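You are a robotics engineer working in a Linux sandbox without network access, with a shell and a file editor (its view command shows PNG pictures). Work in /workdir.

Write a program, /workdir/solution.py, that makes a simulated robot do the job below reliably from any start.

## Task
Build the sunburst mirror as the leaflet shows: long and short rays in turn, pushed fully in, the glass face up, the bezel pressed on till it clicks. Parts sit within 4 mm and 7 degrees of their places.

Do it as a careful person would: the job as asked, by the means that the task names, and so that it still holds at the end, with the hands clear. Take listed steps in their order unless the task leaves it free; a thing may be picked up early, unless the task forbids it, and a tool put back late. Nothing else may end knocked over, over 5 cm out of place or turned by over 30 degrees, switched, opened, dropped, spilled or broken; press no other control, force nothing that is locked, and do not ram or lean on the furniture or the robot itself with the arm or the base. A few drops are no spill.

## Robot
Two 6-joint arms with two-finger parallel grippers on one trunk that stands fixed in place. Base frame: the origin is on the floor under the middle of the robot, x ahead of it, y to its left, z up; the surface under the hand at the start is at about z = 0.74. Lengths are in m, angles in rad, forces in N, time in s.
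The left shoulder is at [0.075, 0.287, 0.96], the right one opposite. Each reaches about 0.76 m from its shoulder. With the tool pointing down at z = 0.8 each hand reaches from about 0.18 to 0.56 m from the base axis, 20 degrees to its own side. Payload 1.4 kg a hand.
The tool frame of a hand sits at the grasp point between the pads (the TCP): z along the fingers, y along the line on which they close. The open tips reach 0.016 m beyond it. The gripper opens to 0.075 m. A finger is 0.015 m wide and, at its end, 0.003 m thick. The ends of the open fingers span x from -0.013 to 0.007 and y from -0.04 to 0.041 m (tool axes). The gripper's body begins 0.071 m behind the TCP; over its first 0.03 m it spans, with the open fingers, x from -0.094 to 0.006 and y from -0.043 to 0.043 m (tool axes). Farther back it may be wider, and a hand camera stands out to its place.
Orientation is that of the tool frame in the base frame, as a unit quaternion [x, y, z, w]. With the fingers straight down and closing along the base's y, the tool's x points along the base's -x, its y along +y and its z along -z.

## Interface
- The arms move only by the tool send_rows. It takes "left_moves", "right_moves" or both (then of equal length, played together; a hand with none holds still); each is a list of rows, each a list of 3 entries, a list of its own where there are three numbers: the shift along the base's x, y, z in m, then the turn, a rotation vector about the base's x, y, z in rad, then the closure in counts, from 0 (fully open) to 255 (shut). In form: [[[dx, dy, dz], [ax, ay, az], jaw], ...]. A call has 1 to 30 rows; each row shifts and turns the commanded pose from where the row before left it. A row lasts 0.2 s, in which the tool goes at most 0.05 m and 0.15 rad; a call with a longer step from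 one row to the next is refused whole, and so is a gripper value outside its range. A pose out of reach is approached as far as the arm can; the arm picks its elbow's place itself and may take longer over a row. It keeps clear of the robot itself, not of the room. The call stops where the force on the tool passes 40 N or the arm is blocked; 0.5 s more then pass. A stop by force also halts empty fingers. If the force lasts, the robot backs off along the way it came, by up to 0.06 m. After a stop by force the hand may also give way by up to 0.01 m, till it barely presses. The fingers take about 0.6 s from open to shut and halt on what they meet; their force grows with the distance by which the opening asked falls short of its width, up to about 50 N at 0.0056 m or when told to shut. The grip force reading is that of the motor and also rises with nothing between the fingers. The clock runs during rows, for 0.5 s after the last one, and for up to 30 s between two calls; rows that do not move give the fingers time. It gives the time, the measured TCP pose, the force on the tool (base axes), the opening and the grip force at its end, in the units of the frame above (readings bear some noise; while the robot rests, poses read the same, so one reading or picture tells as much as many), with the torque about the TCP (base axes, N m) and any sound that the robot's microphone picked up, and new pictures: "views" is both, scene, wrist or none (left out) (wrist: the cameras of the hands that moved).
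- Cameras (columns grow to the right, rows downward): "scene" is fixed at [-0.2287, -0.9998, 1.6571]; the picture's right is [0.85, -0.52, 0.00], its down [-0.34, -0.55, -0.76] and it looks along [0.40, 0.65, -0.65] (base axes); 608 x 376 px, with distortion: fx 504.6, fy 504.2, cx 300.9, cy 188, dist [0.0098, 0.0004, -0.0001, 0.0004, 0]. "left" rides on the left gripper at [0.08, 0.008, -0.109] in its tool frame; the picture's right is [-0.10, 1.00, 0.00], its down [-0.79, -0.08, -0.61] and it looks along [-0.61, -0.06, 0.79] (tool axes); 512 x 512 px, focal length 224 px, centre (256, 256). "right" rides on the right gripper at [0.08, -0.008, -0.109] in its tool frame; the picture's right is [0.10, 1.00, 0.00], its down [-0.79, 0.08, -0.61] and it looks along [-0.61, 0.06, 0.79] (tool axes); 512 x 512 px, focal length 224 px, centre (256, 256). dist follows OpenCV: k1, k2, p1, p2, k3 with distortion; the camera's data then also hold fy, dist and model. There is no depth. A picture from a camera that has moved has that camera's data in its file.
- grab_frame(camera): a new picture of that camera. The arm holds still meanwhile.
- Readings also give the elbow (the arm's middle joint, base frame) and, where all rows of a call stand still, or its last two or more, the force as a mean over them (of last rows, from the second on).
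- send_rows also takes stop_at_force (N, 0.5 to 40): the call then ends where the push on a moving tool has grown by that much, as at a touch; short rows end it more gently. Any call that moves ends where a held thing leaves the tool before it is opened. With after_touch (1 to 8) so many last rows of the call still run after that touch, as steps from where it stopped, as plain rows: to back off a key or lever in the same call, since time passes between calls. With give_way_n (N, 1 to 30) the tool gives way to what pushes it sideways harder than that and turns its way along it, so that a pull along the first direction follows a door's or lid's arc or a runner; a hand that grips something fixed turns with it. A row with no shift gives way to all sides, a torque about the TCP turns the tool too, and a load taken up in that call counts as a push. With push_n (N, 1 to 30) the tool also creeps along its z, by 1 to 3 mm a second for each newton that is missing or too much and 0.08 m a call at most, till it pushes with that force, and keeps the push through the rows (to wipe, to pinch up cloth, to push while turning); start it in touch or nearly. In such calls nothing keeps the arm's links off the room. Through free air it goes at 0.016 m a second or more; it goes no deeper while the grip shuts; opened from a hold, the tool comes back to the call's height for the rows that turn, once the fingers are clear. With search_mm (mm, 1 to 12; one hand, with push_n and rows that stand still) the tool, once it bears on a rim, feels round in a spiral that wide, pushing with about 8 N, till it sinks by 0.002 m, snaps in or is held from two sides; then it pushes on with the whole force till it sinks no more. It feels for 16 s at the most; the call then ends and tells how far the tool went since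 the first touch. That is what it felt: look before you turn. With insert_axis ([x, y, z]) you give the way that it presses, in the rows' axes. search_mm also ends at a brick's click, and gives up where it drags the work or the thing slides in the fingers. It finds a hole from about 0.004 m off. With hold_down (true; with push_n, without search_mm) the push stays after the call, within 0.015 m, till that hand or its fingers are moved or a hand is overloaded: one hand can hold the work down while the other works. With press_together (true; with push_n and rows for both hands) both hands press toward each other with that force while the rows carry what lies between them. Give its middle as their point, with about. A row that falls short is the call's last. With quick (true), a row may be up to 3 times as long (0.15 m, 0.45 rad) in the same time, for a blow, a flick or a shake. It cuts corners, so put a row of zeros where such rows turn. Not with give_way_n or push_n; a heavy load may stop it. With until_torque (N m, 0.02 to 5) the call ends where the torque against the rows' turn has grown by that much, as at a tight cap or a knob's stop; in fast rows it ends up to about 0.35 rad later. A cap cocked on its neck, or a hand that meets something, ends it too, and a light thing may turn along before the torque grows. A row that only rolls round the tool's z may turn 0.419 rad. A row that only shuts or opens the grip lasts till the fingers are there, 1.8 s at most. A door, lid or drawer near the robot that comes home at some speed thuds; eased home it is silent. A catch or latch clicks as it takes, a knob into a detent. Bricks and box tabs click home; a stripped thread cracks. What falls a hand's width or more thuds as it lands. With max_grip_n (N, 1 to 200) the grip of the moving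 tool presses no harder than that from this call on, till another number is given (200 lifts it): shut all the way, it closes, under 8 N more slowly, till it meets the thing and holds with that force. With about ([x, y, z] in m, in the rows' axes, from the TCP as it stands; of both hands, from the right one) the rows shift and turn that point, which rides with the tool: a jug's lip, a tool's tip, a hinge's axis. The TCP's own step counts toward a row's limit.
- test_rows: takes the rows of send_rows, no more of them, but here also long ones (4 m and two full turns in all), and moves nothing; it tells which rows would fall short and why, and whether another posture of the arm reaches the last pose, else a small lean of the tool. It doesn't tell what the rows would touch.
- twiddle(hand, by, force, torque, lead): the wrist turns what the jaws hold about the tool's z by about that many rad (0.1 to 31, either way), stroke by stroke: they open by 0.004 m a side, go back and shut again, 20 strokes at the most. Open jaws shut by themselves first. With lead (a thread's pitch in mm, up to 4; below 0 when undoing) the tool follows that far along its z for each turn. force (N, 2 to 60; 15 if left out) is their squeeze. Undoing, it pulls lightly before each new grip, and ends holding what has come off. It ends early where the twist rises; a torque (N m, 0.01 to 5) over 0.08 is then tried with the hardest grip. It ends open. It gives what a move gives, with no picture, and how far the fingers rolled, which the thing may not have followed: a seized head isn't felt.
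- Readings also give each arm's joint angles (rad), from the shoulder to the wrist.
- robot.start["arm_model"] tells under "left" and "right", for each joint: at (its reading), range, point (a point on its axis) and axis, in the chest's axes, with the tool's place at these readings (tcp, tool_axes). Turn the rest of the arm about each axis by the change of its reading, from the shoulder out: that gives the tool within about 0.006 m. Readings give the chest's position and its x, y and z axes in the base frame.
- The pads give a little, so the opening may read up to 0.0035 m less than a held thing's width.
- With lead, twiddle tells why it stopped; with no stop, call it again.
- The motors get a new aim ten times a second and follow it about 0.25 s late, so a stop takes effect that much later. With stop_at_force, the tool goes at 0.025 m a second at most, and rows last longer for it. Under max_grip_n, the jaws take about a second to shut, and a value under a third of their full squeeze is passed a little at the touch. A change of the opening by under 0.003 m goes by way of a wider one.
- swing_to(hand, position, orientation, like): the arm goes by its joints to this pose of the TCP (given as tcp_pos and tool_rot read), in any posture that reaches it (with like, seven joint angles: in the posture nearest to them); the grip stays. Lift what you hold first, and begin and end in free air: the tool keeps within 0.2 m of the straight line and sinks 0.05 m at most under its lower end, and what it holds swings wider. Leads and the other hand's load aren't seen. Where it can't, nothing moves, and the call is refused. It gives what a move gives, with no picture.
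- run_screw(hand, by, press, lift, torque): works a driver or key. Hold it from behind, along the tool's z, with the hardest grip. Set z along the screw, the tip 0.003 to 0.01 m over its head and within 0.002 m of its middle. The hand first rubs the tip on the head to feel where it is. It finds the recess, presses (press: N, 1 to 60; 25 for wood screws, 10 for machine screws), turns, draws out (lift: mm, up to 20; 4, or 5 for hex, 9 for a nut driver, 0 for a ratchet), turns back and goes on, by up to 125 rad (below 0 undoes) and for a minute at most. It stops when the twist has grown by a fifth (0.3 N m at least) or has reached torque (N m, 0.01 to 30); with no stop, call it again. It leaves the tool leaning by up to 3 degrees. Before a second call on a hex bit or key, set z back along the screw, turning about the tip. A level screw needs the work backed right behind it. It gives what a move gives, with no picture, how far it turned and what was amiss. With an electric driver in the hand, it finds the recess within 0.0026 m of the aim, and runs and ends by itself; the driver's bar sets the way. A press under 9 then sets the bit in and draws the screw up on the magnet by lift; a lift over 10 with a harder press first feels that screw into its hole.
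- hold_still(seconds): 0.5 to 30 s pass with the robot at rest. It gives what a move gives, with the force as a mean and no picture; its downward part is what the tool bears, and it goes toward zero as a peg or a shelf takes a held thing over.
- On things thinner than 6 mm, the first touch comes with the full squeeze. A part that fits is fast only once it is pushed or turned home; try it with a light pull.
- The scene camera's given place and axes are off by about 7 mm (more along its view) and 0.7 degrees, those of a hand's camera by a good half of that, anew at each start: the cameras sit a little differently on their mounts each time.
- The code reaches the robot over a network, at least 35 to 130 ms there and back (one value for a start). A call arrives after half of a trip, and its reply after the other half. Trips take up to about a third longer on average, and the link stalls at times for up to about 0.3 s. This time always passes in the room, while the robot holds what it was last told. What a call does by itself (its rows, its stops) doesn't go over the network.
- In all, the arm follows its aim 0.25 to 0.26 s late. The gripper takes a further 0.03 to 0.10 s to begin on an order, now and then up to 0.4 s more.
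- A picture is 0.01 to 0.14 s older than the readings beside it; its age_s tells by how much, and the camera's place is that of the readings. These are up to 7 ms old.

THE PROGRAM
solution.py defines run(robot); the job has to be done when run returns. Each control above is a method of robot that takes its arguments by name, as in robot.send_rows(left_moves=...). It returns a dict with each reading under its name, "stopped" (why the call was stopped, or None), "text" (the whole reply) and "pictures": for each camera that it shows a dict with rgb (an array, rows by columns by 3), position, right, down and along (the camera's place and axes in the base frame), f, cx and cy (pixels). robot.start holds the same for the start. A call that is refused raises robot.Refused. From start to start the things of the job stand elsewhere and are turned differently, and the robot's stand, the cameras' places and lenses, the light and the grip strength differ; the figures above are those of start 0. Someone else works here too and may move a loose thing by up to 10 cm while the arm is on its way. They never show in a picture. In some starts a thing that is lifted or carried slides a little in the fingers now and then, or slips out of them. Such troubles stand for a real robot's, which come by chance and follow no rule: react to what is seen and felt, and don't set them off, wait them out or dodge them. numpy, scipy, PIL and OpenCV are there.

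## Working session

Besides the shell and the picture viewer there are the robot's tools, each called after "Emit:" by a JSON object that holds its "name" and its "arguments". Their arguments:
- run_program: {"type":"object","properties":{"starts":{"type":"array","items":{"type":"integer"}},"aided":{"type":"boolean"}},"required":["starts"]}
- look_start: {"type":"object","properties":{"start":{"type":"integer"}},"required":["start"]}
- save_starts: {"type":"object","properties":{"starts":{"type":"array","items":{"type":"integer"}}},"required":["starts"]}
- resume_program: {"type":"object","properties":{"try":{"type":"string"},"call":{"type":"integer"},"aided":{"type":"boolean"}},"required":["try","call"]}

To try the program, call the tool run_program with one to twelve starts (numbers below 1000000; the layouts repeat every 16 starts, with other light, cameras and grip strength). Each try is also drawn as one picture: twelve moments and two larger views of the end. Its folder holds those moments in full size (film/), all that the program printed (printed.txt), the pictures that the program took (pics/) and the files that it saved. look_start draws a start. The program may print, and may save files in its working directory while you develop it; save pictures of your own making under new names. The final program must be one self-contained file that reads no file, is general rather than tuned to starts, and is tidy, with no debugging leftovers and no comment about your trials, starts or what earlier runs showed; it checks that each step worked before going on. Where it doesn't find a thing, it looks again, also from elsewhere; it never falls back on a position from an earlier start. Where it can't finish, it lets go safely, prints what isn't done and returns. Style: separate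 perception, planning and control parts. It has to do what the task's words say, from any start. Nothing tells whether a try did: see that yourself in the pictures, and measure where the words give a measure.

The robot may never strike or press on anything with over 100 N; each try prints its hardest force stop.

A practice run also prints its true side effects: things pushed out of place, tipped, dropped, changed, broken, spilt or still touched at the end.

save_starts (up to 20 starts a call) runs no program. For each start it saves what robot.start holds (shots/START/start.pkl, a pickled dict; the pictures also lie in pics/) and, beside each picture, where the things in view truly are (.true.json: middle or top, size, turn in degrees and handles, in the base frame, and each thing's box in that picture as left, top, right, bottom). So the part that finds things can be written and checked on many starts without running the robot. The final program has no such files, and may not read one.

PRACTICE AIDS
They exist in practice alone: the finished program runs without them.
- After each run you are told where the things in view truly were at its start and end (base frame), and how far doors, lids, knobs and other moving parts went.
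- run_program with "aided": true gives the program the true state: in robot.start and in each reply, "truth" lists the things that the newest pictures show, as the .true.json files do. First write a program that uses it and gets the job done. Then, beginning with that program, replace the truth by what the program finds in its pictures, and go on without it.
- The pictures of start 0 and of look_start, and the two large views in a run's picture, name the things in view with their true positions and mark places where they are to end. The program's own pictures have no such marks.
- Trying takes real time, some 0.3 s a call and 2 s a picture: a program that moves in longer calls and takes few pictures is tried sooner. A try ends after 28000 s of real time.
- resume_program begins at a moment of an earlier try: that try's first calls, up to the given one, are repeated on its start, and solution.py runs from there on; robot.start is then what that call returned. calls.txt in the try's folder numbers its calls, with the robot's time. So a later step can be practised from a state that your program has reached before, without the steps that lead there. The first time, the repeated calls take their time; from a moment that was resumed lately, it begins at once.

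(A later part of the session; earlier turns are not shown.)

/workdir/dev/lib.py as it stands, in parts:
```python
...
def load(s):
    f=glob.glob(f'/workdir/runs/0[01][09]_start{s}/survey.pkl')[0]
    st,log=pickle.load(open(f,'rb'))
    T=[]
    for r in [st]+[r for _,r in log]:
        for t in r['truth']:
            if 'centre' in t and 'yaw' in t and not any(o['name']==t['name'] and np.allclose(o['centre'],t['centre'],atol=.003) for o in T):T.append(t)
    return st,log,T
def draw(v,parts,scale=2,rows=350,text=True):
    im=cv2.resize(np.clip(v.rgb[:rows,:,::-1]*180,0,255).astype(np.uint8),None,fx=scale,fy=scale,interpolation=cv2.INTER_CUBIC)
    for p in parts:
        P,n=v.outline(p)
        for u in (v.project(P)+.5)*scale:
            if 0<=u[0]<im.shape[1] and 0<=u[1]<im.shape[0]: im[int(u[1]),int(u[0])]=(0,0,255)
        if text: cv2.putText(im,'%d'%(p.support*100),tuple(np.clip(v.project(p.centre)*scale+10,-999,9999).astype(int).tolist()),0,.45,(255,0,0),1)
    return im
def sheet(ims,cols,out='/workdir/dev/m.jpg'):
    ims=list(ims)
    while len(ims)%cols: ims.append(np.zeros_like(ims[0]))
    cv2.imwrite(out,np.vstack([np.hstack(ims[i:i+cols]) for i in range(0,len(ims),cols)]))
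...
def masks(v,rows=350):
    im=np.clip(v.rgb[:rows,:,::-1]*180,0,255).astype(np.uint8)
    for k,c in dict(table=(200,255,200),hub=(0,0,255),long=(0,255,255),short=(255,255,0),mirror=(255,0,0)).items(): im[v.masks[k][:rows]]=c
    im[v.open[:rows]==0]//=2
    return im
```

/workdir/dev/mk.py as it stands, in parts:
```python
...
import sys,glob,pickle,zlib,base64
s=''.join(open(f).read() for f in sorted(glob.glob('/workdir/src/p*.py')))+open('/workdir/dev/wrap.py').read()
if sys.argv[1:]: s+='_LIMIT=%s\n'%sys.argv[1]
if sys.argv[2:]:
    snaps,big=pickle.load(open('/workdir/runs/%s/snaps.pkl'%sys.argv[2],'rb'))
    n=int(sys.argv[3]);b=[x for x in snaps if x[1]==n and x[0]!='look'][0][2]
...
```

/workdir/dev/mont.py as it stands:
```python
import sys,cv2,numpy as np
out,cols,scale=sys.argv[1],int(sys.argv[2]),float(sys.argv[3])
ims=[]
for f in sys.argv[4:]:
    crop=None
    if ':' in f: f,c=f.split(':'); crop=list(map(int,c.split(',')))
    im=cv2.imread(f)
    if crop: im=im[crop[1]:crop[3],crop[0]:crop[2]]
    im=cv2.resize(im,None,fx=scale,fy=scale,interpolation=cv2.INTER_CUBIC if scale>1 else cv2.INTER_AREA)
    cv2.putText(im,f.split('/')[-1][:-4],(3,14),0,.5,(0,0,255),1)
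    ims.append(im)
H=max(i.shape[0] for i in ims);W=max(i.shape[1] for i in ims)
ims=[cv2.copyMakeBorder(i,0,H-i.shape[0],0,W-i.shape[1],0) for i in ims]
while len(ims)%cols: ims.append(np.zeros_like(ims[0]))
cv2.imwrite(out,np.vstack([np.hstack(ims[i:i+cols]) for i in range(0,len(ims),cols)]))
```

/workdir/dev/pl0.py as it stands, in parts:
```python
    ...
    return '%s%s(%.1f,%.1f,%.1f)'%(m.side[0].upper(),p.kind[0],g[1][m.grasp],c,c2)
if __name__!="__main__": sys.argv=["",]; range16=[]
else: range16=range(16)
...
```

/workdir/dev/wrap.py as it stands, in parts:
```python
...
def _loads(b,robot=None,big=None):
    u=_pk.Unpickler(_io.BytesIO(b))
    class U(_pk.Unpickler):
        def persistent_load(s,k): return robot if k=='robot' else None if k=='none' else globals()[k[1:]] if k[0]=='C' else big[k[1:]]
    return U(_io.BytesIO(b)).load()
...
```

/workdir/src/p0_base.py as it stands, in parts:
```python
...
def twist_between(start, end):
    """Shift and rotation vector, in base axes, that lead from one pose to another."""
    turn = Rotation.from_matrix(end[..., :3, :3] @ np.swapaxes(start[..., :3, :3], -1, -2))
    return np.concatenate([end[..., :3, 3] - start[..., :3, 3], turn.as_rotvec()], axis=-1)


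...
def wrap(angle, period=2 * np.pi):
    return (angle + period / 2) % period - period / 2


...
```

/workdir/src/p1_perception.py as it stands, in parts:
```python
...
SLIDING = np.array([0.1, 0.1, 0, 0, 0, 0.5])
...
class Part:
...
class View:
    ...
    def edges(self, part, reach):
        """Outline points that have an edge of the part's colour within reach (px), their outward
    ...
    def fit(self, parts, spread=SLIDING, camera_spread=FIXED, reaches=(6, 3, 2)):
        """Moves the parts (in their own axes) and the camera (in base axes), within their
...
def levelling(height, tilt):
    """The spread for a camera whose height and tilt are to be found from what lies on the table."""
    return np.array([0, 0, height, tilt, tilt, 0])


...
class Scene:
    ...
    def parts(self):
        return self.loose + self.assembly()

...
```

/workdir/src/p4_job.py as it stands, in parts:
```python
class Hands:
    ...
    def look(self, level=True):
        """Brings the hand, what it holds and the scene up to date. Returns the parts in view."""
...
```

Emit:
{"name": "run_program", "arguments": {"starts": [2], "aided": true}}

```text
start 2: the program ran to its end; ended at 353 s after 171 calls; force stops 0; side effects: sb ray5 is still touched; picture: runs/026_start2/film.png
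truly, at the start (base frame, m): mirror hub middle [0.44, 0.08, 0.752], turned -90.0 degrees; long gold ray middle [0.37, 0.499, 0.746], turned -107.0 degrees; short teal ray middle [0.309, -0.199, 0.746], turned -107.0 degrees; long gold ray middle [0.291, 0.082, 0.746], turned -93.0 degrees; short teal ray middle [0.486, -0.064, 0.746], turned -39.0 degrees; long gold ray middle [0.423, 0.196, 0.746], turned 175.0 degrees; short teal ray middle [0.337, -0.108, 0.746], turned -80.0 degrees; long gold ray middle [0.489, 0.422, 0.746], turned -114.0 degrees; short teal ray middle [0.551, -0.171, 0.746], turned 146.0 degrees; long gold ray middle [0.5, 0.311, 0.746], turned 5.0 degrees; short teal ray middle [0.534, 0.116, 0.746], turned -92.0 degrees; long gold ray middle [0.557, -0.076, 0.746], turned -76.0 degrees; short teal ray middle [0.442, -0.206, 0.746], turned -129.0 degrees; round mirror middle [0.354, 0.303, 0.747], turned 21.0 degrees; gold bezel middle [0.606, -0.332, 0.752], turned -33.0 degrees; leaflet middle [0.679, 0.08, 0.887], turned -90.0 degrees
truly, at the end (base frame, m): mirror hub middle [0.375, 0.012, 0.752], turned -61.0 degrees; long gold ray middle [0.37, 0.499, 0.746], turned -107.0 degrees; short teal ray middle [0.309, -0.199, 0.746], turned -107.0 degrees; long gold ray middle [0.307, 0.222, 0.746], turned -45.0 degrees; short teal ray middle [0.49, -0.232, 0.746], turned 49.0 degrees; long gold ray middle [0.434, -0.287, 0.792], turned -16.0 degrees; short teal ray middle [0.368, -0.213, 0.746], turned -126.0 degrees; long gold ray middle [0.489, 0.422, 0.746], turned -114.0 degrees; short teal ray middle [0.551, -0.171, 0.746], turned 146.0 degrees; long gold ray middle [0.5, 0.311, 0.746], turned 5.0 degrees; short teal ray middle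 [0.534, 0.116, 0.746], turned -92.0 degrees; long gold ray middle [0.557, -0.076, 0.746], turned -76.0 degrees; short teal ray middle [0.442, -0.206, 0.746], turned -129.0 degrees; round mirror middle [0.354, 0.303, 0.747], turned 21.0 degrees; gold bezel middle [0.606, -0.332, 0.752], turned -33.0 degrees; oak table top middle [0.4, -0.55, 0.796], turned -90.0 degrees
~~~~~~~^^^^^^^^^^^^^^^^^^^^^^^^^^^^^^^^^^^^^^^^^^^^^^^
  File "solution.py", line 1119, in move
    self.follow(path[1:], force, free)
    ~~~~~~~~~~~^^^^^^^^^^^^^^^^^^^^^^^
  File "solution.py", line 1110, in follow
    self._send(aims + aims[-1:] * 2)
    ~~~~~~~~~~^^^^^^^^^^^^^^^^^^^^^^
  File "solution.py", line 1084, in _send
    self._read(self.robot.send_rows(**{self.side + "_moves": rows[first:first + 30]}, **options))
               ~~~~~~~~~~~~~~~~~~~~^^^^^^^^^^^^^^^^^^^^^^^^^^^^^^^^^^^^^^^^^^^^^^^^^^^^^^^^^^^^^
  File "solution.py", line 1620, in call
    if _D.n>_LIMIT: raise RuntimeError('call limit')
                    ^^^^^^^^^^^^^^^^^^^^^^^^^^^^^^^^
RuntimeError: call limit

calls 171 failures 3
```

```bash
cd /workdir; cat $(ls -d runs/* | tail -1)/log.txt
```

```text
   0     0 survey
  26    63 study_hub
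  26    63  search hub
  28    70  look l z84.1 off(-1.7 0.1 -0.3) w75.1 n2 hubmove[0.3 -0.7]/0.0 err[-2 -4]/-90.0 0.1s
  30    73  look l z85.1 off(-1.4 0.0 -0.3) w75.1 n3 hubmove[-0.6 0.3]/0.0 err[-2 -4]/-0.1 0.1s
  30    73 fit_rays
  30    73  fit_ray long
  30    73   search long
  30    73   park short@[484 -70]/-42
  30    73    take short@[484 -70]/-42 right g0 ->[475 -251]/48
  30    73     rest
  31    77     reach short@[484 -70]/-42 [18 0 -4][0 0 0]
  33    82      look r z59.0 off(3.4 -0.0 -0.2) w30.2 n2 hubmove[-0.9 -0.5]/-1.7 err[-3 -5]/-1.8 0.1s
  34    84      trim x0 [0.7 0.6 1.5] [ 0.1 -0.1 -0. ]
  36    87    carry_over [475 -251 746][48  0  0]
  39    94     look r z46.3 off(1.7 0.2 -0.4) w15.9 n2 hubmove[-1.8 -1.0]/0.0 err[-5 -6]/-1.8 end[276.6 35.7 38.7][1.000e-01 2.000e-01 1.402e+02] gap260.5/T237.1 heldz49.7/T49 tilt1 0.1s
  39    94    set_down [475 -251 746][48  0  0]
  42    99   park short@[333 -113]/-82
  42    99    take short@[333 -113]/-82 right g38 ->[374 -208]/-127
  42    99     reach short@[333 -113]/-82 [18 0 -4][180   0   0]
  45   105      look r z55.7 off(0.1 -0.5 0.1) w30.0 n2 hubmove[3.6 0.8]/1.1 err[-1 -5]/-0.7 0.1s
  46   107      trim x0 [0.9 -0.3 -0.5] [-0.2  0.1  0. ]
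  48   110    carry_over [374 -208 746][-127    0    0]
  51   116     look r z53.0 off(2.0 0.1 0.2) w15.9 n4 heldz56.3/T54 tilt1 0.1s
  51   116    set_down [374 -208 746][-127    0    0]
  54   121   park long@[288 79]/-91
  54   121    take long@[288 79]/-91 left g0 ->[285 241]/-46
  54   121     rest
  56   127     reach long@[288 79]/-91 [18 0 -4][0 0 0]
  58   133      look l z56.8 off(-1.1 -0.0 -0.1) w30.5 n1 hubmove[-1.8 1.0]/0.3 err[-3 -4]/-0.3 0.1s
  59   134      trim x0 [1.5 -1.0 1.0] [ 0.3 -0.2 -0.2]
  61   138     FAILURE the long ray is not in the fingers as it should be w=0.0
  61   138   recover
  61   138    let_go
  65   144    look l z109.6 off(-1.5 -0.1 0.1) w75.1 n2 hubmove[-0.2 -0.1]/0.0 err[-3 -4]/-0.3 0.1s
  65   144   park long@[341 146]/-90
  65   144    take long@[341 146]/-90 left g0 ->[285 240]/-45
  65   144     reach long@[341 146]/-90 [18 0 -4][0 0 0]
  67   147      look l z56.6 off(0.5 -0.1 -0.2) w30.0 n3 hubmove[0.7 -0.1]/0.3 err[-3 -4]/0.0 0.1s
  68   149      trim x0 [1.4 -0.9 0.8] [ 0.1 -0.  -0. ]
  70   152    carry_over [285 240 746][-45   0   0]
  73   158     look l z53.7 off(1.2 0.0 -0.1) w15.9 n2 heldz57.6/T55 tilt0 0.1s
  73   158    set_down [285 240 746][-45   0   0]
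  76   165   search long
  76   165   present_socket long right
  76   165    slide_hub 0.488 right
  76   165     take hub@[437 76]/90 right g84 ->[370 0]/118
  76   165      rest
  78   170      reach hub@[437 76]/90 [0 0 19][-150    0    0]
  80   175       look r z75.3 off(-0.6 -0.3 -0.2) w74.8 n3 hubmove[0.6 0.1]/-0.3 err[-2 -4]/-0.3 0.1s
  84   182       trim x3 [0.6 2.0 1.9] [ 0.1  0.1 -0.2]
  90   192     look r z52.6 off(-2.6 -0.4 -0.2) w75.1 n1 hubmove[-2.4 -0.4]/0.1 err[-6 -6]/-0.3 0.1s
  90   192    = 6
  90   192   take long@[421 192]/174 right g23 ->[413 -81]/-62
  90   192    reach long@[421 192]/174 [18 0 -2][  0 -10  24]
  93   203     look r z56.7 off(0.3 -0.3 0.0) w30.5 n4 hubmove[-0.6 -2.1]/1.4 err[-6 -8]/1.2 0.1s
  98   212     trim x4 [-0.2 0.2 0.3] [0.2 0.5 0.2]
 100   215   carry_over [414 -82 746][-61   0   0]
 104   228    look r z55.9 off(-1.0 -0.4 -0.9) w16.2 n3 hubmove[-80.2 -38.6]/-28.3 err[-4 -8]/0.9 end[54.2 29.8 39.5][  0.6  -1.7 -30.5] gap72.3/T67.5 heldz51.7/T54 tilt6 0.1s
 104   228   FAILURE the hub has moved w=16.2
 104   228  recover
 104   228   let_go
 105   231    set_down [357 -293 746][-15   0   0]
 110   239   look r z50.9 off(-0.3 -0.1 -0.2) w75.1 n2 0.1s
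 110   239  fit_ray long
 110   239   search long
 110   239   search long
 110   239   present_socket long right
 110   239    slide_hub 0.474 right
 110   239     take hub@[287 -36]/91 right g126 ->[370 0]/118
 110   239      reach hub@[287 -36]/91 [0 0 19][-45   0   0]
 112   244       look r z69.4 off(-4.2 -0.4 -0.1) w75.1 n0 hubmove[0.2 0.8]/-1.3 err[-4 -7]/-0.5 0.1s
 113   246       trim x0 [1.1 0.0 2.6] [ 0.  -0.  -0.1]
 119   257     look r z58.7 off(-2.0 -0.1 -0.3) w75.1 n0 hubmove[-0.6 0.4]/0.5 err[-6 -6]/-0.2 0.1s
 119   257    = 6
 119   257   take long@[383 -300]/-15 right g0 ->[417 -81]/-61
 119   257    reach long@[383 -300]/-15 [18 0 -4][0 0 0]
 121   263     look r z58.6 off(1.6 0.5 0.0) w29.7 n4 0.2s
 122   265     trim x0 [0.5 -0.8 -0.2] [-0.  -0.   0.1]
 124   268   carry_over [417 -81 746][-61   0   0]
 127   274    look r z50.1 off(-1.5 -0.4 -0.4) w15.9 n3 hubmove[1.4 -1.4]/-0.1 err[-4 -8]/-0.4 end[12.0 -0.5 40.1][-0.2 -2.2  0.1] gap33.0/T31.3 heldz53.0/T56 tilt1 0.1s
 127   274   set_down [418 -83 746][-61   0   0]
 130   279   grip_level long@[431 -109]/-61
 132   281    look r z0.9 off(-0.4 -0.6 -0.6) w15.9 n2 hubmove[0.1 -0.4]/0.3 err[-4 -8]/-0.1 end[11.4 -1.6 -4.1][ 0.2  0.2 -0.1] gap32.4/T32.2 heldz6.7/T6 tilt0 0.2s
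 132   281   enter_socket long@[431 -108]/-61 6
 134   284    look r z8.4 off(-0.4 -0.6 -0.6) w15.9 n2 hubmove[1.1 -0.1]/-0.1 err[-3 -8]/-0.2 end[7.1 2.9 3.4][0.6 1.3 0.1] gap28.1/T29.3 heldz13.3/T11 tilt1 0.1s
 138   290    trim x4 [-2.9 -0.5 -0.4] [-0.6  0.5 -1.9]
 140   297    look r z5.7 off(-0.4 -0.6 -0.6) w15.9 n1 hubmove[-1.9 2.5]/0.2 err[-4 -8]/-0.1 end[-1.2 0.5 -1.6][ 0.5 -2.   3.2] gap19.8/T21.2 heldz11.1/T10 tilt2 0.1s
 142   300    look r z8.0 off(-0.4 -0.6 -0.6) w15.9 n3 hubmove[0.5 -1.0]/-0.1 err[-4 -9]/-0.2 end[5.1 -1.5 3.0][-0.3  1.4 -0.1] gap26.1/T26.8 heldz12.9/T11 tilt2 0.1s
 145   305    trim x3 [-1.4 -0.1 0.0] [ 0.2 -0.5  0.8]
 147   312    look r z6.9 off(-0.4 -0.6 -0.6) w15.9 n2 hubmove[0.2 1.4]/-0.0 err[-3 -7]/-0.2 end[-3.1 -0.3 1.0][-0.2  0.1 -0.1] gap17.9/T19.2 heldz11.9/T11 tilt1 0.1s
 148   314    FAILURE a ray does not find its socket w=15.9
 148   314  recover
 148   314   let_go
 152   320   look r z111.9 off(-3.6 -0.5 -0.1) w75.1 n5 hubmove[-0.4 0.3]/-0.6 err[-4 -7]/-0.8 0.2s
 152   320  fit_ray long
 152   320   search long
 152   320   park long@[432 -105]/-61
 152   320    take long@[432 -105]/-61 right g0 ->[397 -292]/-16
 152   320     reach long@[432 -105]/-61 [18 0 -4][0 0 0]
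 154   323      look r z52.2 off(-1.4 -0.5 -0.5) w30.5 n4 hubmove[-0.2 -0.7]/0.4 err[-4 -8]/-0.4 0.2s
 156   327      trim x1 [-2.2 1.2 1.3] [ 0.6 -0.1  0.9]
 158   330    carry_over [397 -292 746][-16   0   0]
 161   336     look r z50.6 off(2.7 0.2 -0.0) w15.9 n4 heldz56.9/T51 tilt1 0.2s
 161   336    set_down [397 -292 746][-16   0   0]
 164   341   search long
 164   341   present_socket long right
 164   341    = 6
 164   341   take long@[428 -299]/-16 right g0 ->[417 -81]/-61
 164   341    reach long@[428 -299]/-16 [18 0 -4][0 0 0]
 167   346     look r z55.4 off(1.0 0.6 -0.1) w30.0 n4 0.2s
 168   348     trim x0 [0.4 0.9 -1.0] [-0.1  0.1  0.1]
 170   351   carry_over [417 -81 746][-61   0   0]
 171   353 Traceback (most recent call last):
  File "solution.py", line 1708, in run
    try: _run(_Proxy(robot))
         ~~~~^^^^^^^^^^^^^^^
  File "solution.py", line 1597, in run
    builder.build()
    ~~~~~~~~~~~~~^^
  File "solution.py", line 1323, in build
    self.fit_rays()
    ~~~~~~~~~~~~~^^
  File "solution.py", line 1650, in g
    r=f(self,*a,**k)
  File "solution.py", line 1424, in fit_rays
    self.persist(self.fit_ray, kind)
    ~~~~~~~~~~~~^^^^^^^^^^^^^^^^^^^^
  File "solution.py", line 1334, in persist
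    return step(*arguments)
  File "solution.py", line 1650, in g
    r=f(self,*a,**k)
  File "solution.py", line 1441, in fit_ray
    if scene.hub not in hands.carry_over(lane(scene.socket(number))) or length(scene.hub.xy - planner.spot) > 0.03:
                        ~~~~~~~~~~~~~~~~^^^^^^^^^^^^^^^^^^^^^^^^^^^^
  File "solution.py", line 1650, in g
    r=f(self,*a,**k)
  File "solution.py", line 1252, in carry_over
    self.travel(raised(target, TABLE_Z + HOVER - target[2, 3]) @ inverse(self.arm.in_hand))
    ~~~~~~~~~~~^^^^^^^^^^^^^^^^^^^^^^^^^^^^^^^^^^^^^^^^^^^^^^^^^^^^^^^^^^^^^^^^^^^^^^^^^^^^
  File "solution.py", line 1189, in travel
    self.rise()
    ~~~~~~~~~^^
  File "solution.py", line 1186, in rise
    arm.move(*way, pose((*shift, lack)) @ hand, speed=0.07)
    ~~~~~~~~^^^^^^^^^^^^^^^^^^^^^^^^^^^^^^^^^^^^^^^^^^^^^^^
  File "solution.py", line 1119, in move
    self.follow(path[1:], force, free)
    ~~~~~~~~~~~^^^^^^^^^^^^^^^^^^^^^^^
  File "solution.py", line 1110, in follow
    self._send(aims + aims[-1:] * 2)
    ~~~~~~~~~~^^^^^^^^^^^^^^^^^^^^^^
  File "solution.py", line 1084, in _send
    self._read(self.robot.send_rows(**{self.side + "_moves": rows[first:first + 30]}, **options))
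               ~~~~~~~~~~~~~~~~~~~~^^^^^^^^^^^^^^^^^^^^^^^^^^^^^^^^^^^^^^^^^^^^^^^^^^^^^^^^^^^^^
  File "solution.py", line 1620, in call
    if _D.n>_LIMIT: raise RuntimeError('call limit')
                    ^^^^^^^^^^^^^^^^^^^^^^^^^^^^^^^^
RuntimeError: call limit
```

```bash
cd /workdir; cat dev/t_ins.py; grep -l "t_ins\|sweep" runs/*/solution.py; for r in 020_start8 021_start8 022_start3 023_start3; do echo == $r; wc -l runs/$r/log.txt; done
```

```text
def main(robot):
    arms,parts=survey(robot);a=arms['left'];b=arms['right'];hub=nearest(parts,'hub',np.zeros(2));g=study(a,hub)
    k=round((np.radians(65)-hub.yaw)/SOCKET_STEP);tip=np.eye(4)
    sock=lambda:hub.pose@pose(turn=(0,0,k*SOCKET_STEP))@pose((HUB_RADIUS,0,SOCKET_Z))
    def rep(tag,v=None):
        v=v or look(a);s=hubfit(a,v,hub,g,False);log(tag,rel(sock(),a.here@tip),tr(a,'gold',a.here[:2,3]),tr(a,'hub'))
    C=level_pose(hub.xy,HUB_TOP,-.7);v=a.go(raised(C,.03),look=True);log(hubfit(a,v,hub,g));C=level_pose(hub.xy,HUB_TOP,-.7)
    a.go(raised(C,-.004),speed=.05,free=False);log('down',rel(C,a.here));a.jaw(0);log('collar',a.width,rel(C,a.here));rep('collar')
    a.go(pose((0,.02,0))@a.here@pose(turn=(0,0,.52)),speed=.05,free=False);log(a.width);rep('twisted');k-=1
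    a.go(raised(a.here,.010),speed=.03,free=False);log(a.width,a.force);rep('lifted');a.go(raised(a.here,-.011),speed=.03,free=False)
    a.jaw(.075);a.go(raised(a.here,.05),speed=.06);rep('end');k=round((np.radians(65)-hub.yaw)/SOCKET_STEP)
    ray=nearest(parts,'long',np.array([.49,.15]));a.go(raised(ray.pose@GRIP,.1))
    held=pick(a,ray)
    v=a.go(raised(a.here,.04),sock()@pose((.03,0,.035))@inverse(held),look=True);hubfit(a,v,hub,g,False)
    a.go(sock()@pose((.03,0,-.008))@inverse(held),speed=.05,free=False);a.jaw(.024)
    v=a.jaw(0,look=True);r=v.hand@held;ray.pose=level_pose(r[:2,3],.006,yaw_of(r));v.fit([ray]);held=inverse(v.hand)@ray.pose;log('regrip',rel(v.hand,ray.pose),ray.support)
    tip=held@pose((-TENON,0,0));tol=np.array([.003,.0004,.0004,.04,.03,.03]);rep('start',v)
    for dy,dz in ((0,0),(0,1),(0,-1),(0,2),(0,-2),(1.2,0),(-1.2,0),(2.2,0),(-2.2,0),(0,0)):
        T=lambda x,z=1.5:sock()@pose((x,dy/1e3,(dz+z)/1e3))
        v=a.go(T(.012,0)@inverse(tip),T(.005)@inverse(tip),speed=.03,look=True);hubfit(a,v,hub,g,False)
        trim(a,tip,T(.002),tol,6);e=rel(sock(),a.here@tip)[:3]
        J=a.chain.jacobian(a.angles);lev=(a.here@tip-a.here)[:3,3];M=sock()[:3,:3].T@(J[:3]+np.cross(J[3:].T,lev).T);W=np.array([1,.05,.05,.5,2,2]);Pi=W[:,None]*np.linalg.pinv(M*W)
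        pts=[(-2,dy,dz+1.5)]+[(-2-.4*i,dy+(1,1,-1,-1)[i%4]*1.,dz+1.5-3*i/20) for i in range(21)]+[(-11,dy,dz)]
        a.follow([a.angles+Pi@(p-e)/1e3 for p in np.array(pts)],free=False)
        rep(f'{dy},{dz} {e}')
    a.go(sock()@pose((-.005,0,0))@inverse(held),speed=.03,free=False);rep('in')
    a.jaw(.024);tip=pose((-.018,0,0))@tip;held=pose((-.018,0,0))@held;a.go(sock()@inverse(held),speed=.04);a.jaw(0)
    u=sock()[:3,0];ph=yaw_of(sock())
    try:
        H=twisted(level_pose(hub.xy-u[:2]*.078,0.002,ph-np.pi/2),np.r_[0,0,0,np.cross(u,[0,0,1])*.25])
        b.opening=0;b.go(pose(-u*.02)@raised(H,.06),raised(H,.015));b.go(H,speed=.04,free=False);b.follow([b.angles],force=(0,0,-28),free=False);log('holder',b.force,rel(H,b.here));rep('held')
        for f in (2,4,8,14,20):
            a.follow([a.angles],force=-u*f,free=False,look=True);log(a.force);rep('push%d'%f,a.view())
    except Failure as e: log(e)
    a.follow([a.angles],free=False);b.go(raised(b.here,.06),P(b,.27,.36,.17,0,0));rep('free')
    a.go(pose(u*.008)@a.here,speed=.03,free=False);rep('pulled')
    a.go(sock()@pose((-.004,0,0))@inverse(held),speed=.03,free=False);rep('back')
    h0=a.here;a.go(*[hub.pose@pose(turn=(0,0,-t))@inverse(hub.pose)@h0 for t in np.radians([10,20,30,40])],speed=.06,free=False);rep('turned')
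    a.jaw(.026);a.go(raised(a.here,.05),speed=.06);rep('up')
runs/026_start2/solution.py
== 020_start8
27 runs/020_start8/log.txt
== 021_start8
46 runs/021_start8/log.txt
== 022_start3
2 runs/022_start3/log.txt
== 023_start3
28 runs/023_start3/log.txt
```

View /workdir/runs/026_start2/film.png

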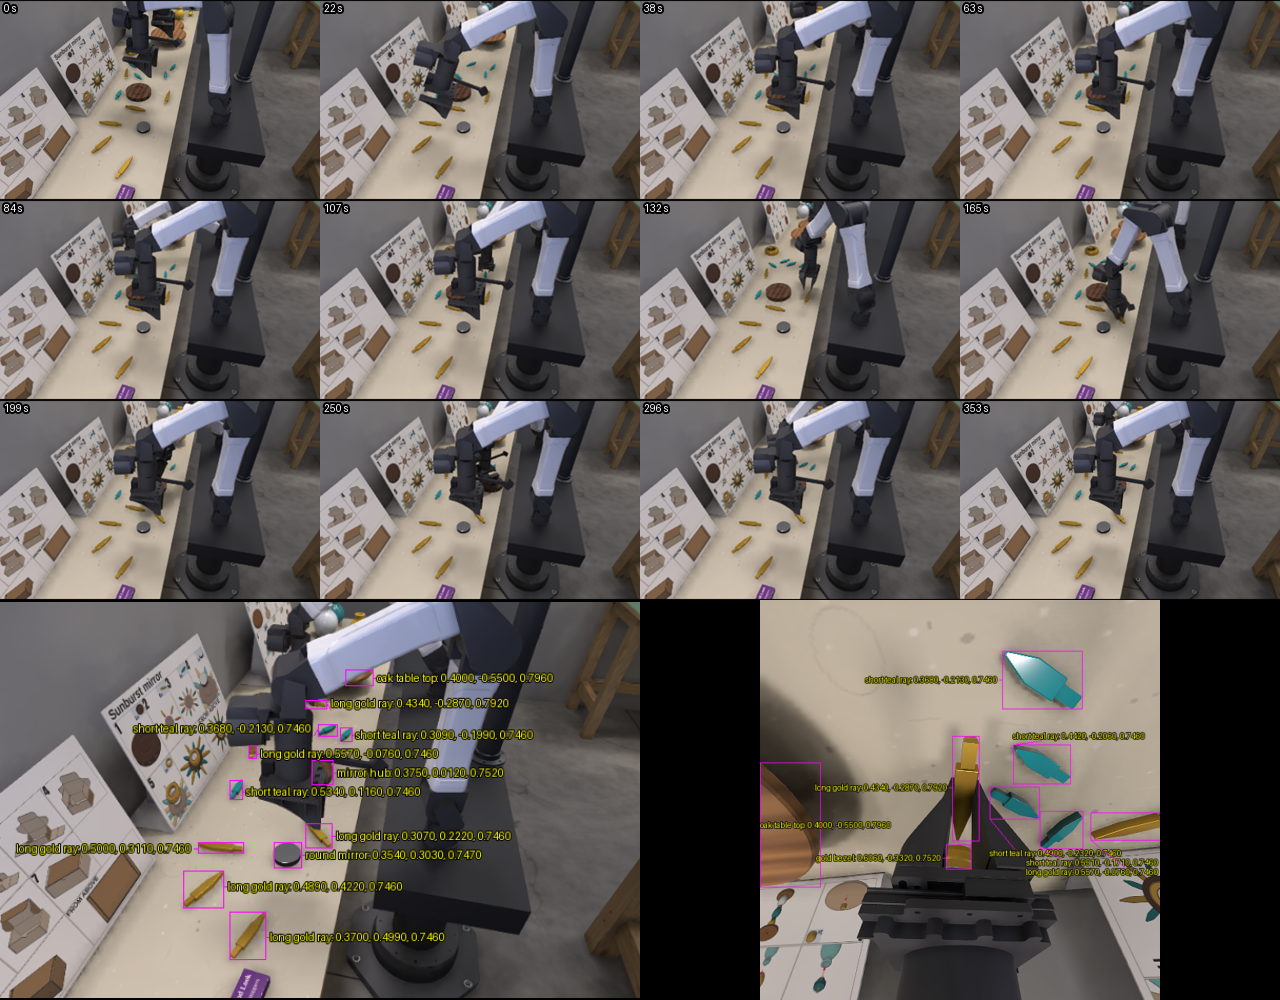

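```bash
cd /workdir; cut -c1-170 runs/021_start8/log.txt | sed -n 10,30p; R=runs/026_start2/pics; python3 dev/mont.py dev/m.jpg 5 2.2 $R/132_right.png:170,90,340,300 $R/134_right.png:170,90,340,300 $R/140_right.png:170,90,340,300 $R/142_right.png:170,90,340,300 $R/147_right.png:170,90,340,300; sed -n 100,104p runs/026_start2/calls.txt
```

```text
0.064
twisted [ -63.7    0.6   12.3   -1.2   -0.3 -103.6] ([0.541, 0.076, 0.746], -119.0, 0) ([0.375, 0.014, 0.753], -58.0, 0)
0.064 [-1.1  0.8 -3.7]
lifted [-64.1   0.4  15.1  -0.3  -0.2 -73.2] ([0.541, 0.076, 0.746], -119.0, 0) ([0.373, 0.016, 0.756], -58.0, 0)
end [-67.    1.4  58.5  -0.6  -0.  -73.2] ([0.541, 0.076, 0.746], -119.0, 0) ([0.375, 0.016, 0.752], -58.0, 0)
  level 3 [ 1.3 -0.3  0.7  0.1 -0.9  0. ]
picked 0.0161 [-19.6   0.2   2.7   0.1   0.3  -0.7] 0.9703747594176426 0.6027397260273972
regrip [-19.2  -0.2   2.2   0.4   0.4   0.1] 0.9795031034581001
start [ 9.7 -2.9 -5.  -0.   0.   0.9] ([0.434, 0.124, 0.746], 63.0, 0) ([0.375, 0.016, 0.752], -58.0, 0)
0,0 [ 0.6 -0.2  1.3] [-7.4 -0.2  1.1 -0.2  0.8 -0.2] ([0.425, 0.109, 0.75], 62.0, 1) ([0.375, 0.016, 0.752], -58.0, 0)
0,1 [ 2.4 -0.1  2.4] [-7.8 -0.2  0.8  0.1 -0.1 -0.1] ([0.425, 0.108, 0.751], 62.0, 0) ([0.376, 0.016, 0.752], -58.0, 0)
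0,-1 [1.8 0.1 0.3] [-0.1 -1.  -0.2 -0.2 -2.2  0.5] ([0.429, 0.113, 0.752], 62.0, 2) ([0.375, 0.015, 0.752], -58.0, 0)
0,2 [ 0.8 -0.5  3.4] [-10.1   0.2   1.2  -0.2  -1.   -0.5] ([0.423, 0.104, 0.752], 61.0, 1) ([0.374, 0.013, 0.752], -58.0, 0)
0,-2 [ 2.2  0.  -0.3] [ 1.  -1.2 -3.8 -0.3 -4.1  0.1] ([0.425, 0.107, 0.75], 62.0, 4) ([0.371, 0.007, 0.752], -58.0, 0)
1.2,0 [3.2 1.4 1.6] [-9.1  0.   0.9 -0.4 -1.4 -1.5] ([0.42, 0.098, 0.752], 61.0, 1) ([0.37, 0.007, 0.752], -58.0, 0)
-1.2,0 [ 2.7 -0.8  1.5] [-9.1 -0.2  1.1  0.  -1.8  0.3] ([0.418, 0.098, 0.752], 62.0, 2) ([0.37, 0.006, 0.752], -58.0, 0)
2.2,0 [1.8 2.3 1.2] [ 0.1  1.   0.1 -0.5 -1.8 -0.5] ([0.42, 0.104, 0.752], 62.0, 2) ([0.368, 0.004, 0.752], -58.0, 0)
-2.2,0 [ 1.  -0.8  0.7] [-4.6 -0.2  1.4 -0.2 -3.1  2.6] ([0.417, 0.097, 0.754], 64.0, 3) ([0.367, 0.002, 0.752], -59.0, 0)
0,0 [-0.2 -0.3  1.4] [-8.7 -0.1  0.7 -0.4 -0.9 -1.1] ([0.414, 0.094, 0.752], 62.0, 1) ([0.366, 0.002, 0.752], -57.0, 0)
in [-20.1  -0.1   1.5  -0.3  -0.2   0.8] ([0.406, 0.081, 0.751], 63.0, 0) ([0.364, -0.002, 0.752], -58.0, 0)
holder [-0.9 -0.7 25.5] [ -1.  -10.   -2.6  -2.   -0.    0.1]
100 214.8 s send_rows
101 216.9 s send_rows
102 223.6 s send_rows
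103 227.2 s send_rows
104 228.0 s send_rows[ WARN:0@0.009] global loadsave.cpp:275 findDecoder imread_('runs/026_start2/pics/132_right.png'): can't open/read file: check file path/integrity
Traceback (most recent call last):
  File "/workdir/dev/mont.py", line 8, in <module>
    if crop: im=im[crop[1]:crop[3],crop[0]:crop[2]]
                ~~^^^^^^^^^^^^^^^^^^^^^^^^^^^^^^^^^
TypeError: 'NoneType' object is not subscriptable
```

View /workdir/dev/m.jpg

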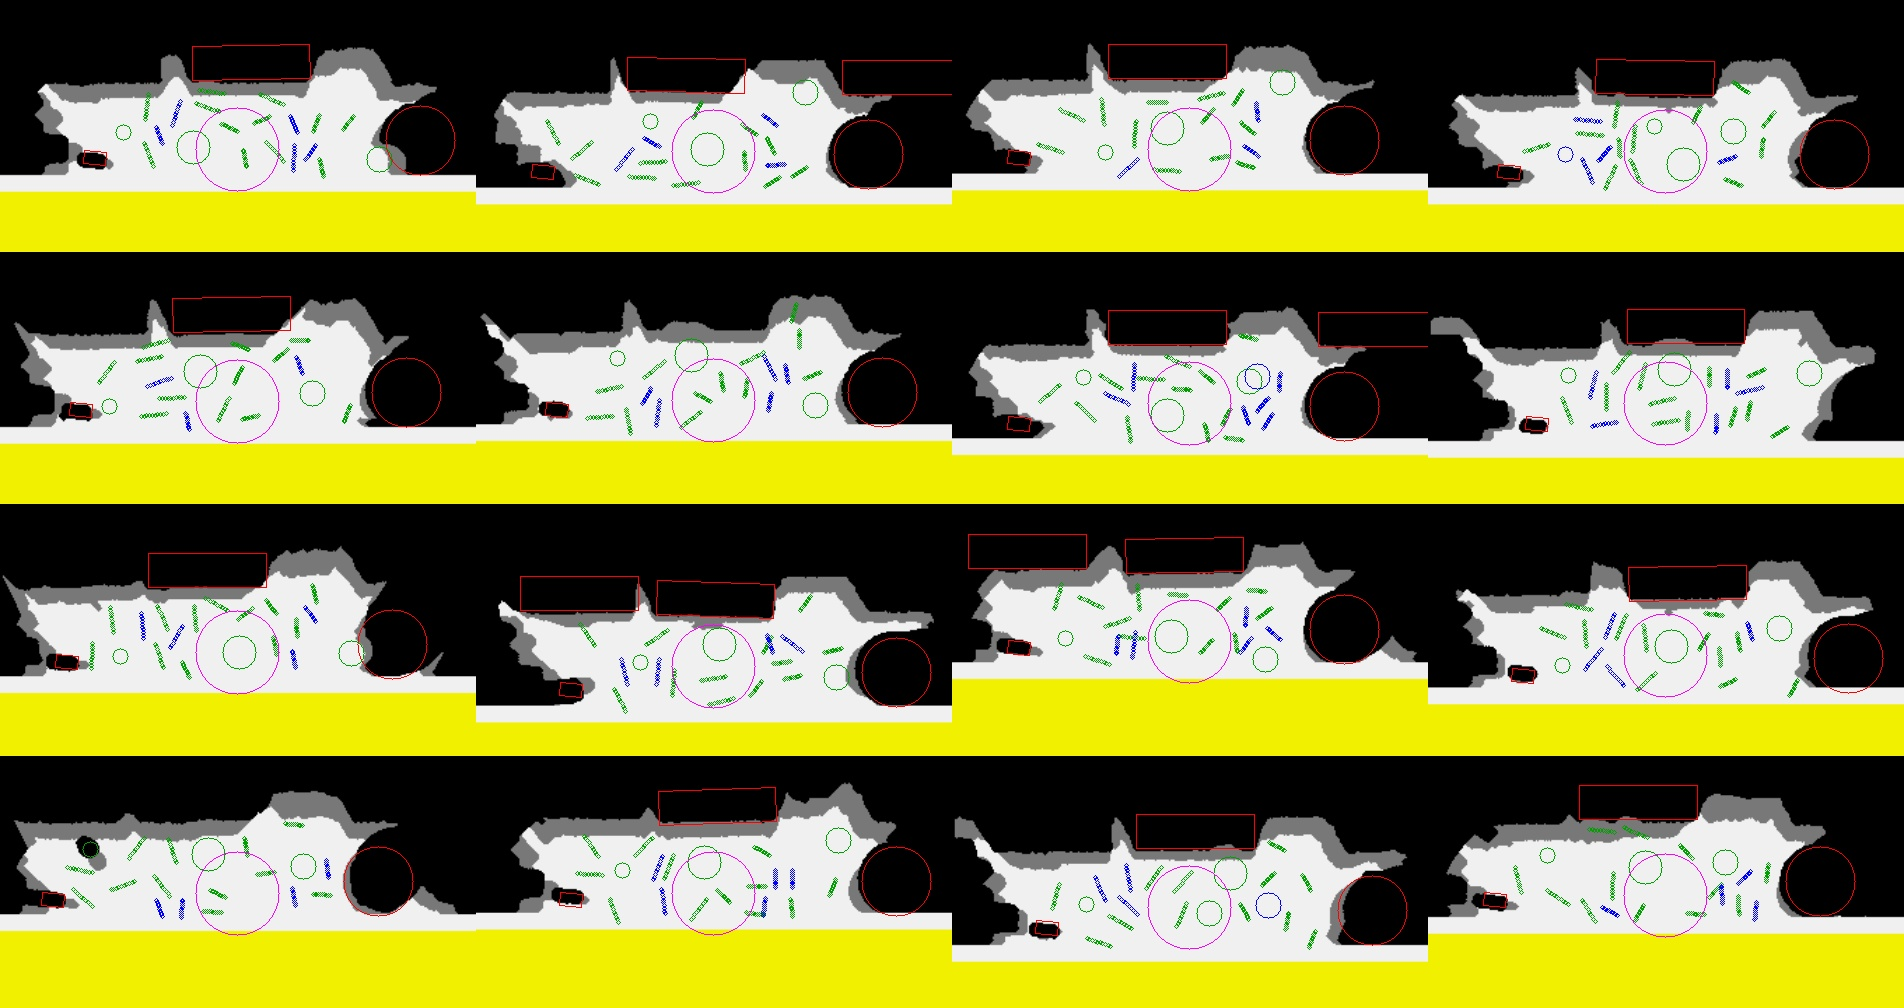

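```bash
cd /workdir; ls runs/026_start2/pics/*.png | xargs -n1 basename | tr '\n' ' '; ls -la runs/026_start2
```

```text
000_left.png 000_right.png 000_scene.png 005_left.png 008_left.png 011_left.png 014_left.png 017_left.png 020_left.png 023_right.png 025_right.png 028_right.png 030_right.png 033_right.png 036_right.png 040_left.png 042_left.png 046_right.png 054_right.png 062_right.png 070_right.png 079_left.png 087_left.png 090_left.png 097_left.png 106_right.png 117_right.png 121_right.png 134_right.png 141_right.png 143_right.png 151_right.png 153_right.png 160_right.png 166_right.png 168_right.png 175_right.png 177_right.png 182_right.png 188_right.png 190_right.png 198_right.png 204_right.png total 5400
drwxr-xr-x  4 agent agent    4096 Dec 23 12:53 .
drwxr-xr-x 43 agent agent    4096 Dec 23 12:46 ..
-rw-r--r--  1 agent agent    3608 Jan  1  1970 calls.txt
drwxr-xr-x  2 agent agent    4096 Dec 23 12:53 film
-rw-r--r--  1 agent agent 1387894 Jan  1  1970 film.png
-rw-r--r--  1 agent agent    8952 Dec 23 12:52 log.txt
drwxr-xr-x  2 agent agent    4096 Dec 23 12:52 pics
-rw-r--r--  1 agent agent     722 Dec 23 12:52 printed.txt
-rw-r--r--  1 agent agent 4015383 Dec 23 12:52 snaps.pkl
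-rw-r--r--  1 agent agent   85499 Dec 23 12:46 solution.py
```

```bash
cd /workdir/dev; cat > rl.py <<'EOF'
"""python3 rl.py run cols scale x0,y0,x1,y1 calls...  (suffix m: masks, r: raw)"""
exec(open('/workdir/dev/lib.py').read()); exec(open('/workdir/dev/wrap.py').read())
import json,functools
@functools.lru_cache(None)
def rundata(run):
    d=sorted(glob.glob('/workdir/runs/%s*'%run))[0] if not glob.glob('/workdir/runs/'+run) else '/workdir/runs/'+run
    snaps,big=pickle.load(open(d+'/snaps.pkl','rb'));L=[s for s in snaps if s[0]=='look']
    F=sorted([f for f in glob.glob(d+'/pics/*.png') if '/000_' not in f and 'scene' not in f],key=lambda f:int(f.split('/')[-1].split('_')[0]))
    F=F[-len(L):] if len(F)>len(L)+1 else F
    return {s[1]:(s,f) for s,f in zip(L,F)},big
def snap(run,call):
    L,big=rundata(run);s,f=L[call];B=_loads(s[2],None,_loads(big));j=json.load(open(f[:-3]+'json'))
    p=dict(rgb=cv2.imread(f)[...,::-1].copy(),f=j['f'],cx=j['cx'],cy=j['cy']);B.hands.arm.picture=lambda:p
    return B,s[3],s[4],p
def redo(run,call):
    B,T,args,p=snap(run,call)
    try: seen=B.hands.look(*args[0],**args[1])
    except Failure as e: print(call,e);seen=[]
    return B,T,seen,p
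if __name__=='__main__':
    run,cols,sc=sys.argv[1],int(sys.argv[2]),float(sys.argv[3]);c=(np.array(list(map(int,sys.argv[4].split(','))))*sc).astype(int);ims=[]
    for a in sys.argv[5:]:
        if ':' in a: run,a=a.split(':')
        n=int(a.rstrip('mr'))
        if a[-1]=='r': im=cv2.resize(snap(run,n)[3]['rgb'][...,::-1],None,fx=sc,fy=sc,interpolation=cv2.INTER_CUBIC)
        else:
            B,T,seen,p=redo(run,n);v=B.hands.view
            im=cv2.resize(masks(v,512),None,fx=sc,fy=sc,interpolation=0) if a[-1]=='m' else draw(v,B.scene.parts(),sc,512,False)
        im=im[c[1]:c[3],c[0]:c[2]].copy();cv2.putText(im,a,(3,14),0,.5,(0,0,255),1);ims.append(im)
    sheet(ims,cols)
EOF
python3 rl.py 026 5 3 190,90,310,260 132r 134r 140r 142r 147r 132 134 140 142 147 && echo ok
```

```text
ok
```

View /workdir/dev/m.jpg

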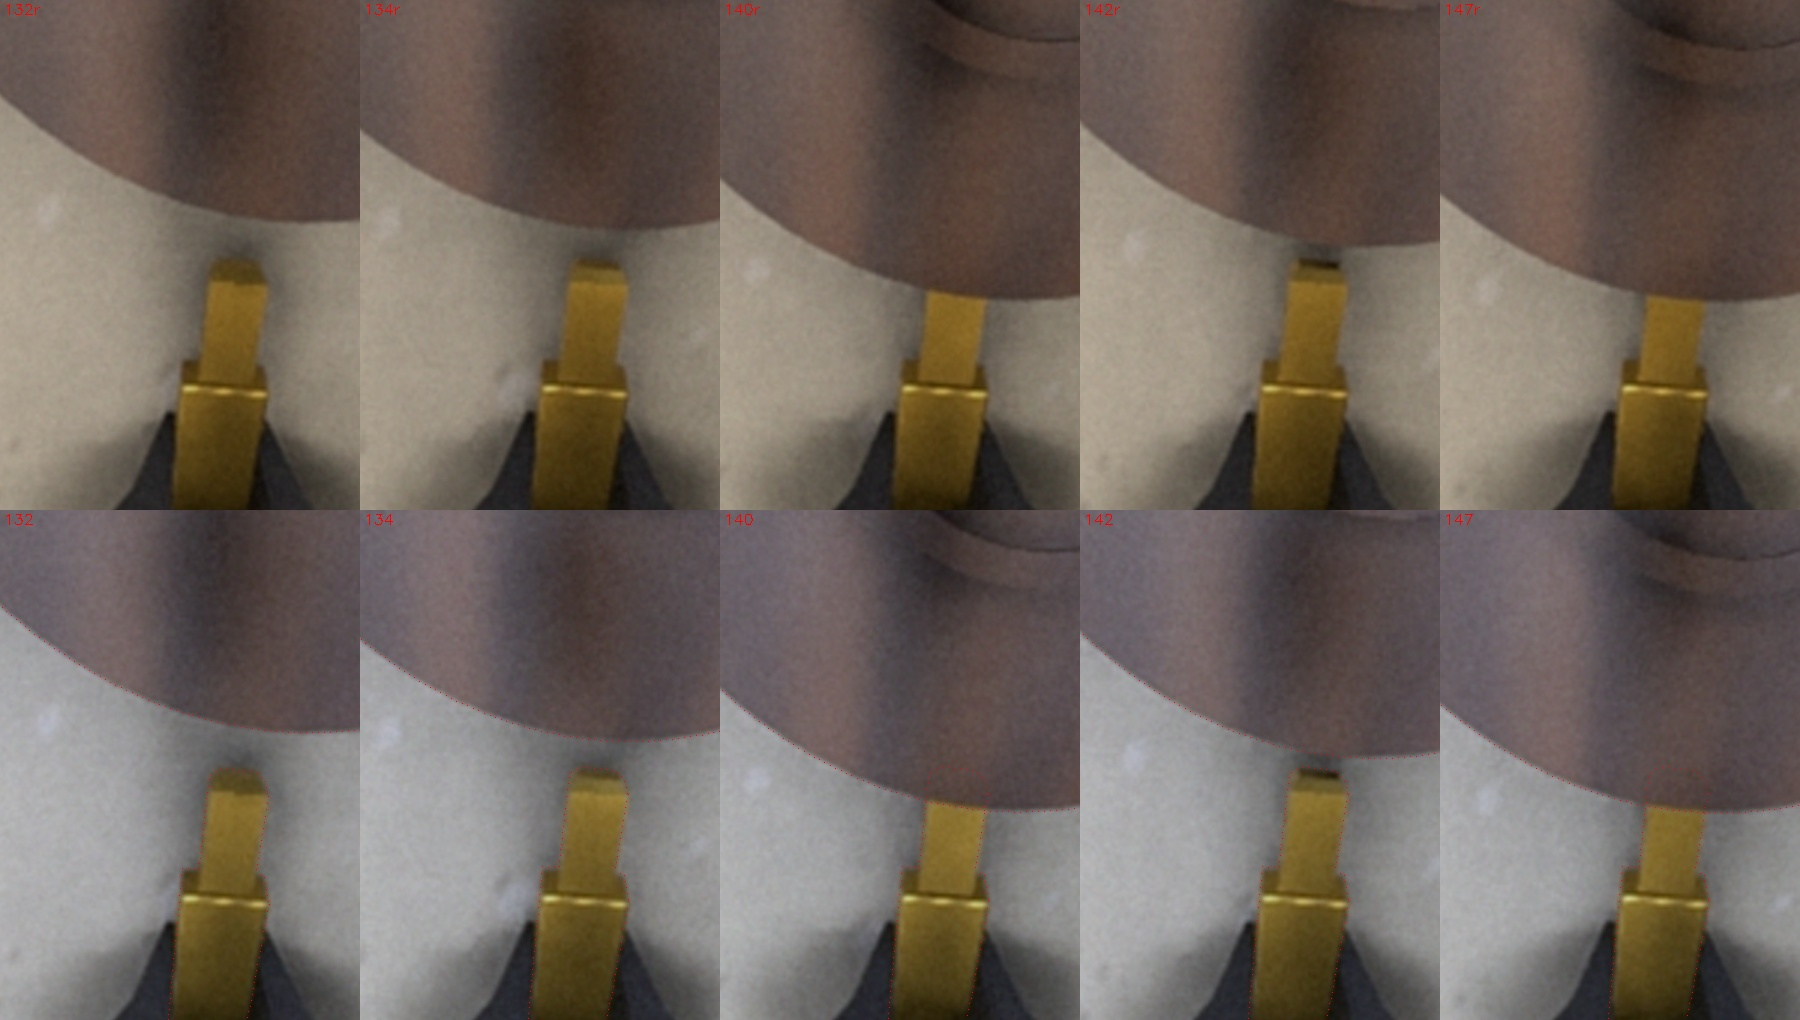

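```bash
cd /workdir/dev; cat > z0.py <<'EOF'
from rl import *
for n in (127,132,134,140,142,147):
    B,T,seen,p=redo('026',n);v=B.hands.view;cam=v.camera;o=[]
    for tilt in (0,.004):
        v.camera=cam;h=Part('hub',B.scene.hub.pose);v.fit([h],SLIDING,levelling(.005,tilt));o.append(twist_between(cam,v.camera)[2:5]*1e3)
    P,N,d=v.edges(h,3)
    print(n,o,h.support,h.shown,len(d),d.std(),B.hands.arm.reply['right_contact_force'],B.hands.arm.angles*1e3-np.round(B.hands.arm.angles,1)*1e3)
EOF
python3 z0.py; python3 rl.py 026 2 1.8 0,0,512,350 132 147 93 104
```

```text
127 [array([-0.08,  0.  ,  0.  ]), array([-0.09,  0.32, -0.2 ])] 0.9948738022821735 0.2941988950276243 212 0.14040923071499975 [-4.5, -3.0, 1.0] [ 19.   -1.  -17.   10.5 -47.   36. ]
132 [array([-0.03,  0.  ,  0.  ]), array([-0.06,  0.43, -0.43])] 0.9997687159117484 0.15522215810732834 269 0.13094582297001603 [-1.3, 0.5, 2.8] [  1.    5.   27.  -37.5  17.   17. ]
134 [array([-2.16,  0.  ,  0.  ]), array([-2.17, -0.01, -0.12])] 0.9985674036037739 0.21324717285945072 264 0.14441215401907476 [1.5, 1.1, -2.5] [  1.    0.    6.  -19.5  -7.   17. ]
140 [array([-1.6,  0. ,  0. ]), array([-1.61,  0.1 , -0.15])] 0.9986326066951454 0.20964039785768937 274 0.1411856942370567 [0.0, 0.0, -0.8] [-47.    0.    6.  -24.5 -50.   12. ]
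142 [array([-1.59,  0.  ,  0.  ]), array([-1.61,  0.34, -0.41])] 0.9900245515692601 0.23215821152192606 268 0.18539907837313171 [4.2, 2.0, -2.1] [10.  -3.  14.  -8.5 -6.  27. ]
147 [array([-1.4,  0. ,  0. ]), array([-1.39, -0.37, -0.01])] 0.9999119790670091 0.25508317929759705 276 0.10784286428151581 [0.7, -1.4, 1.0] [ 42.   -3.   14.  -13.5  16.  -39. ]
```

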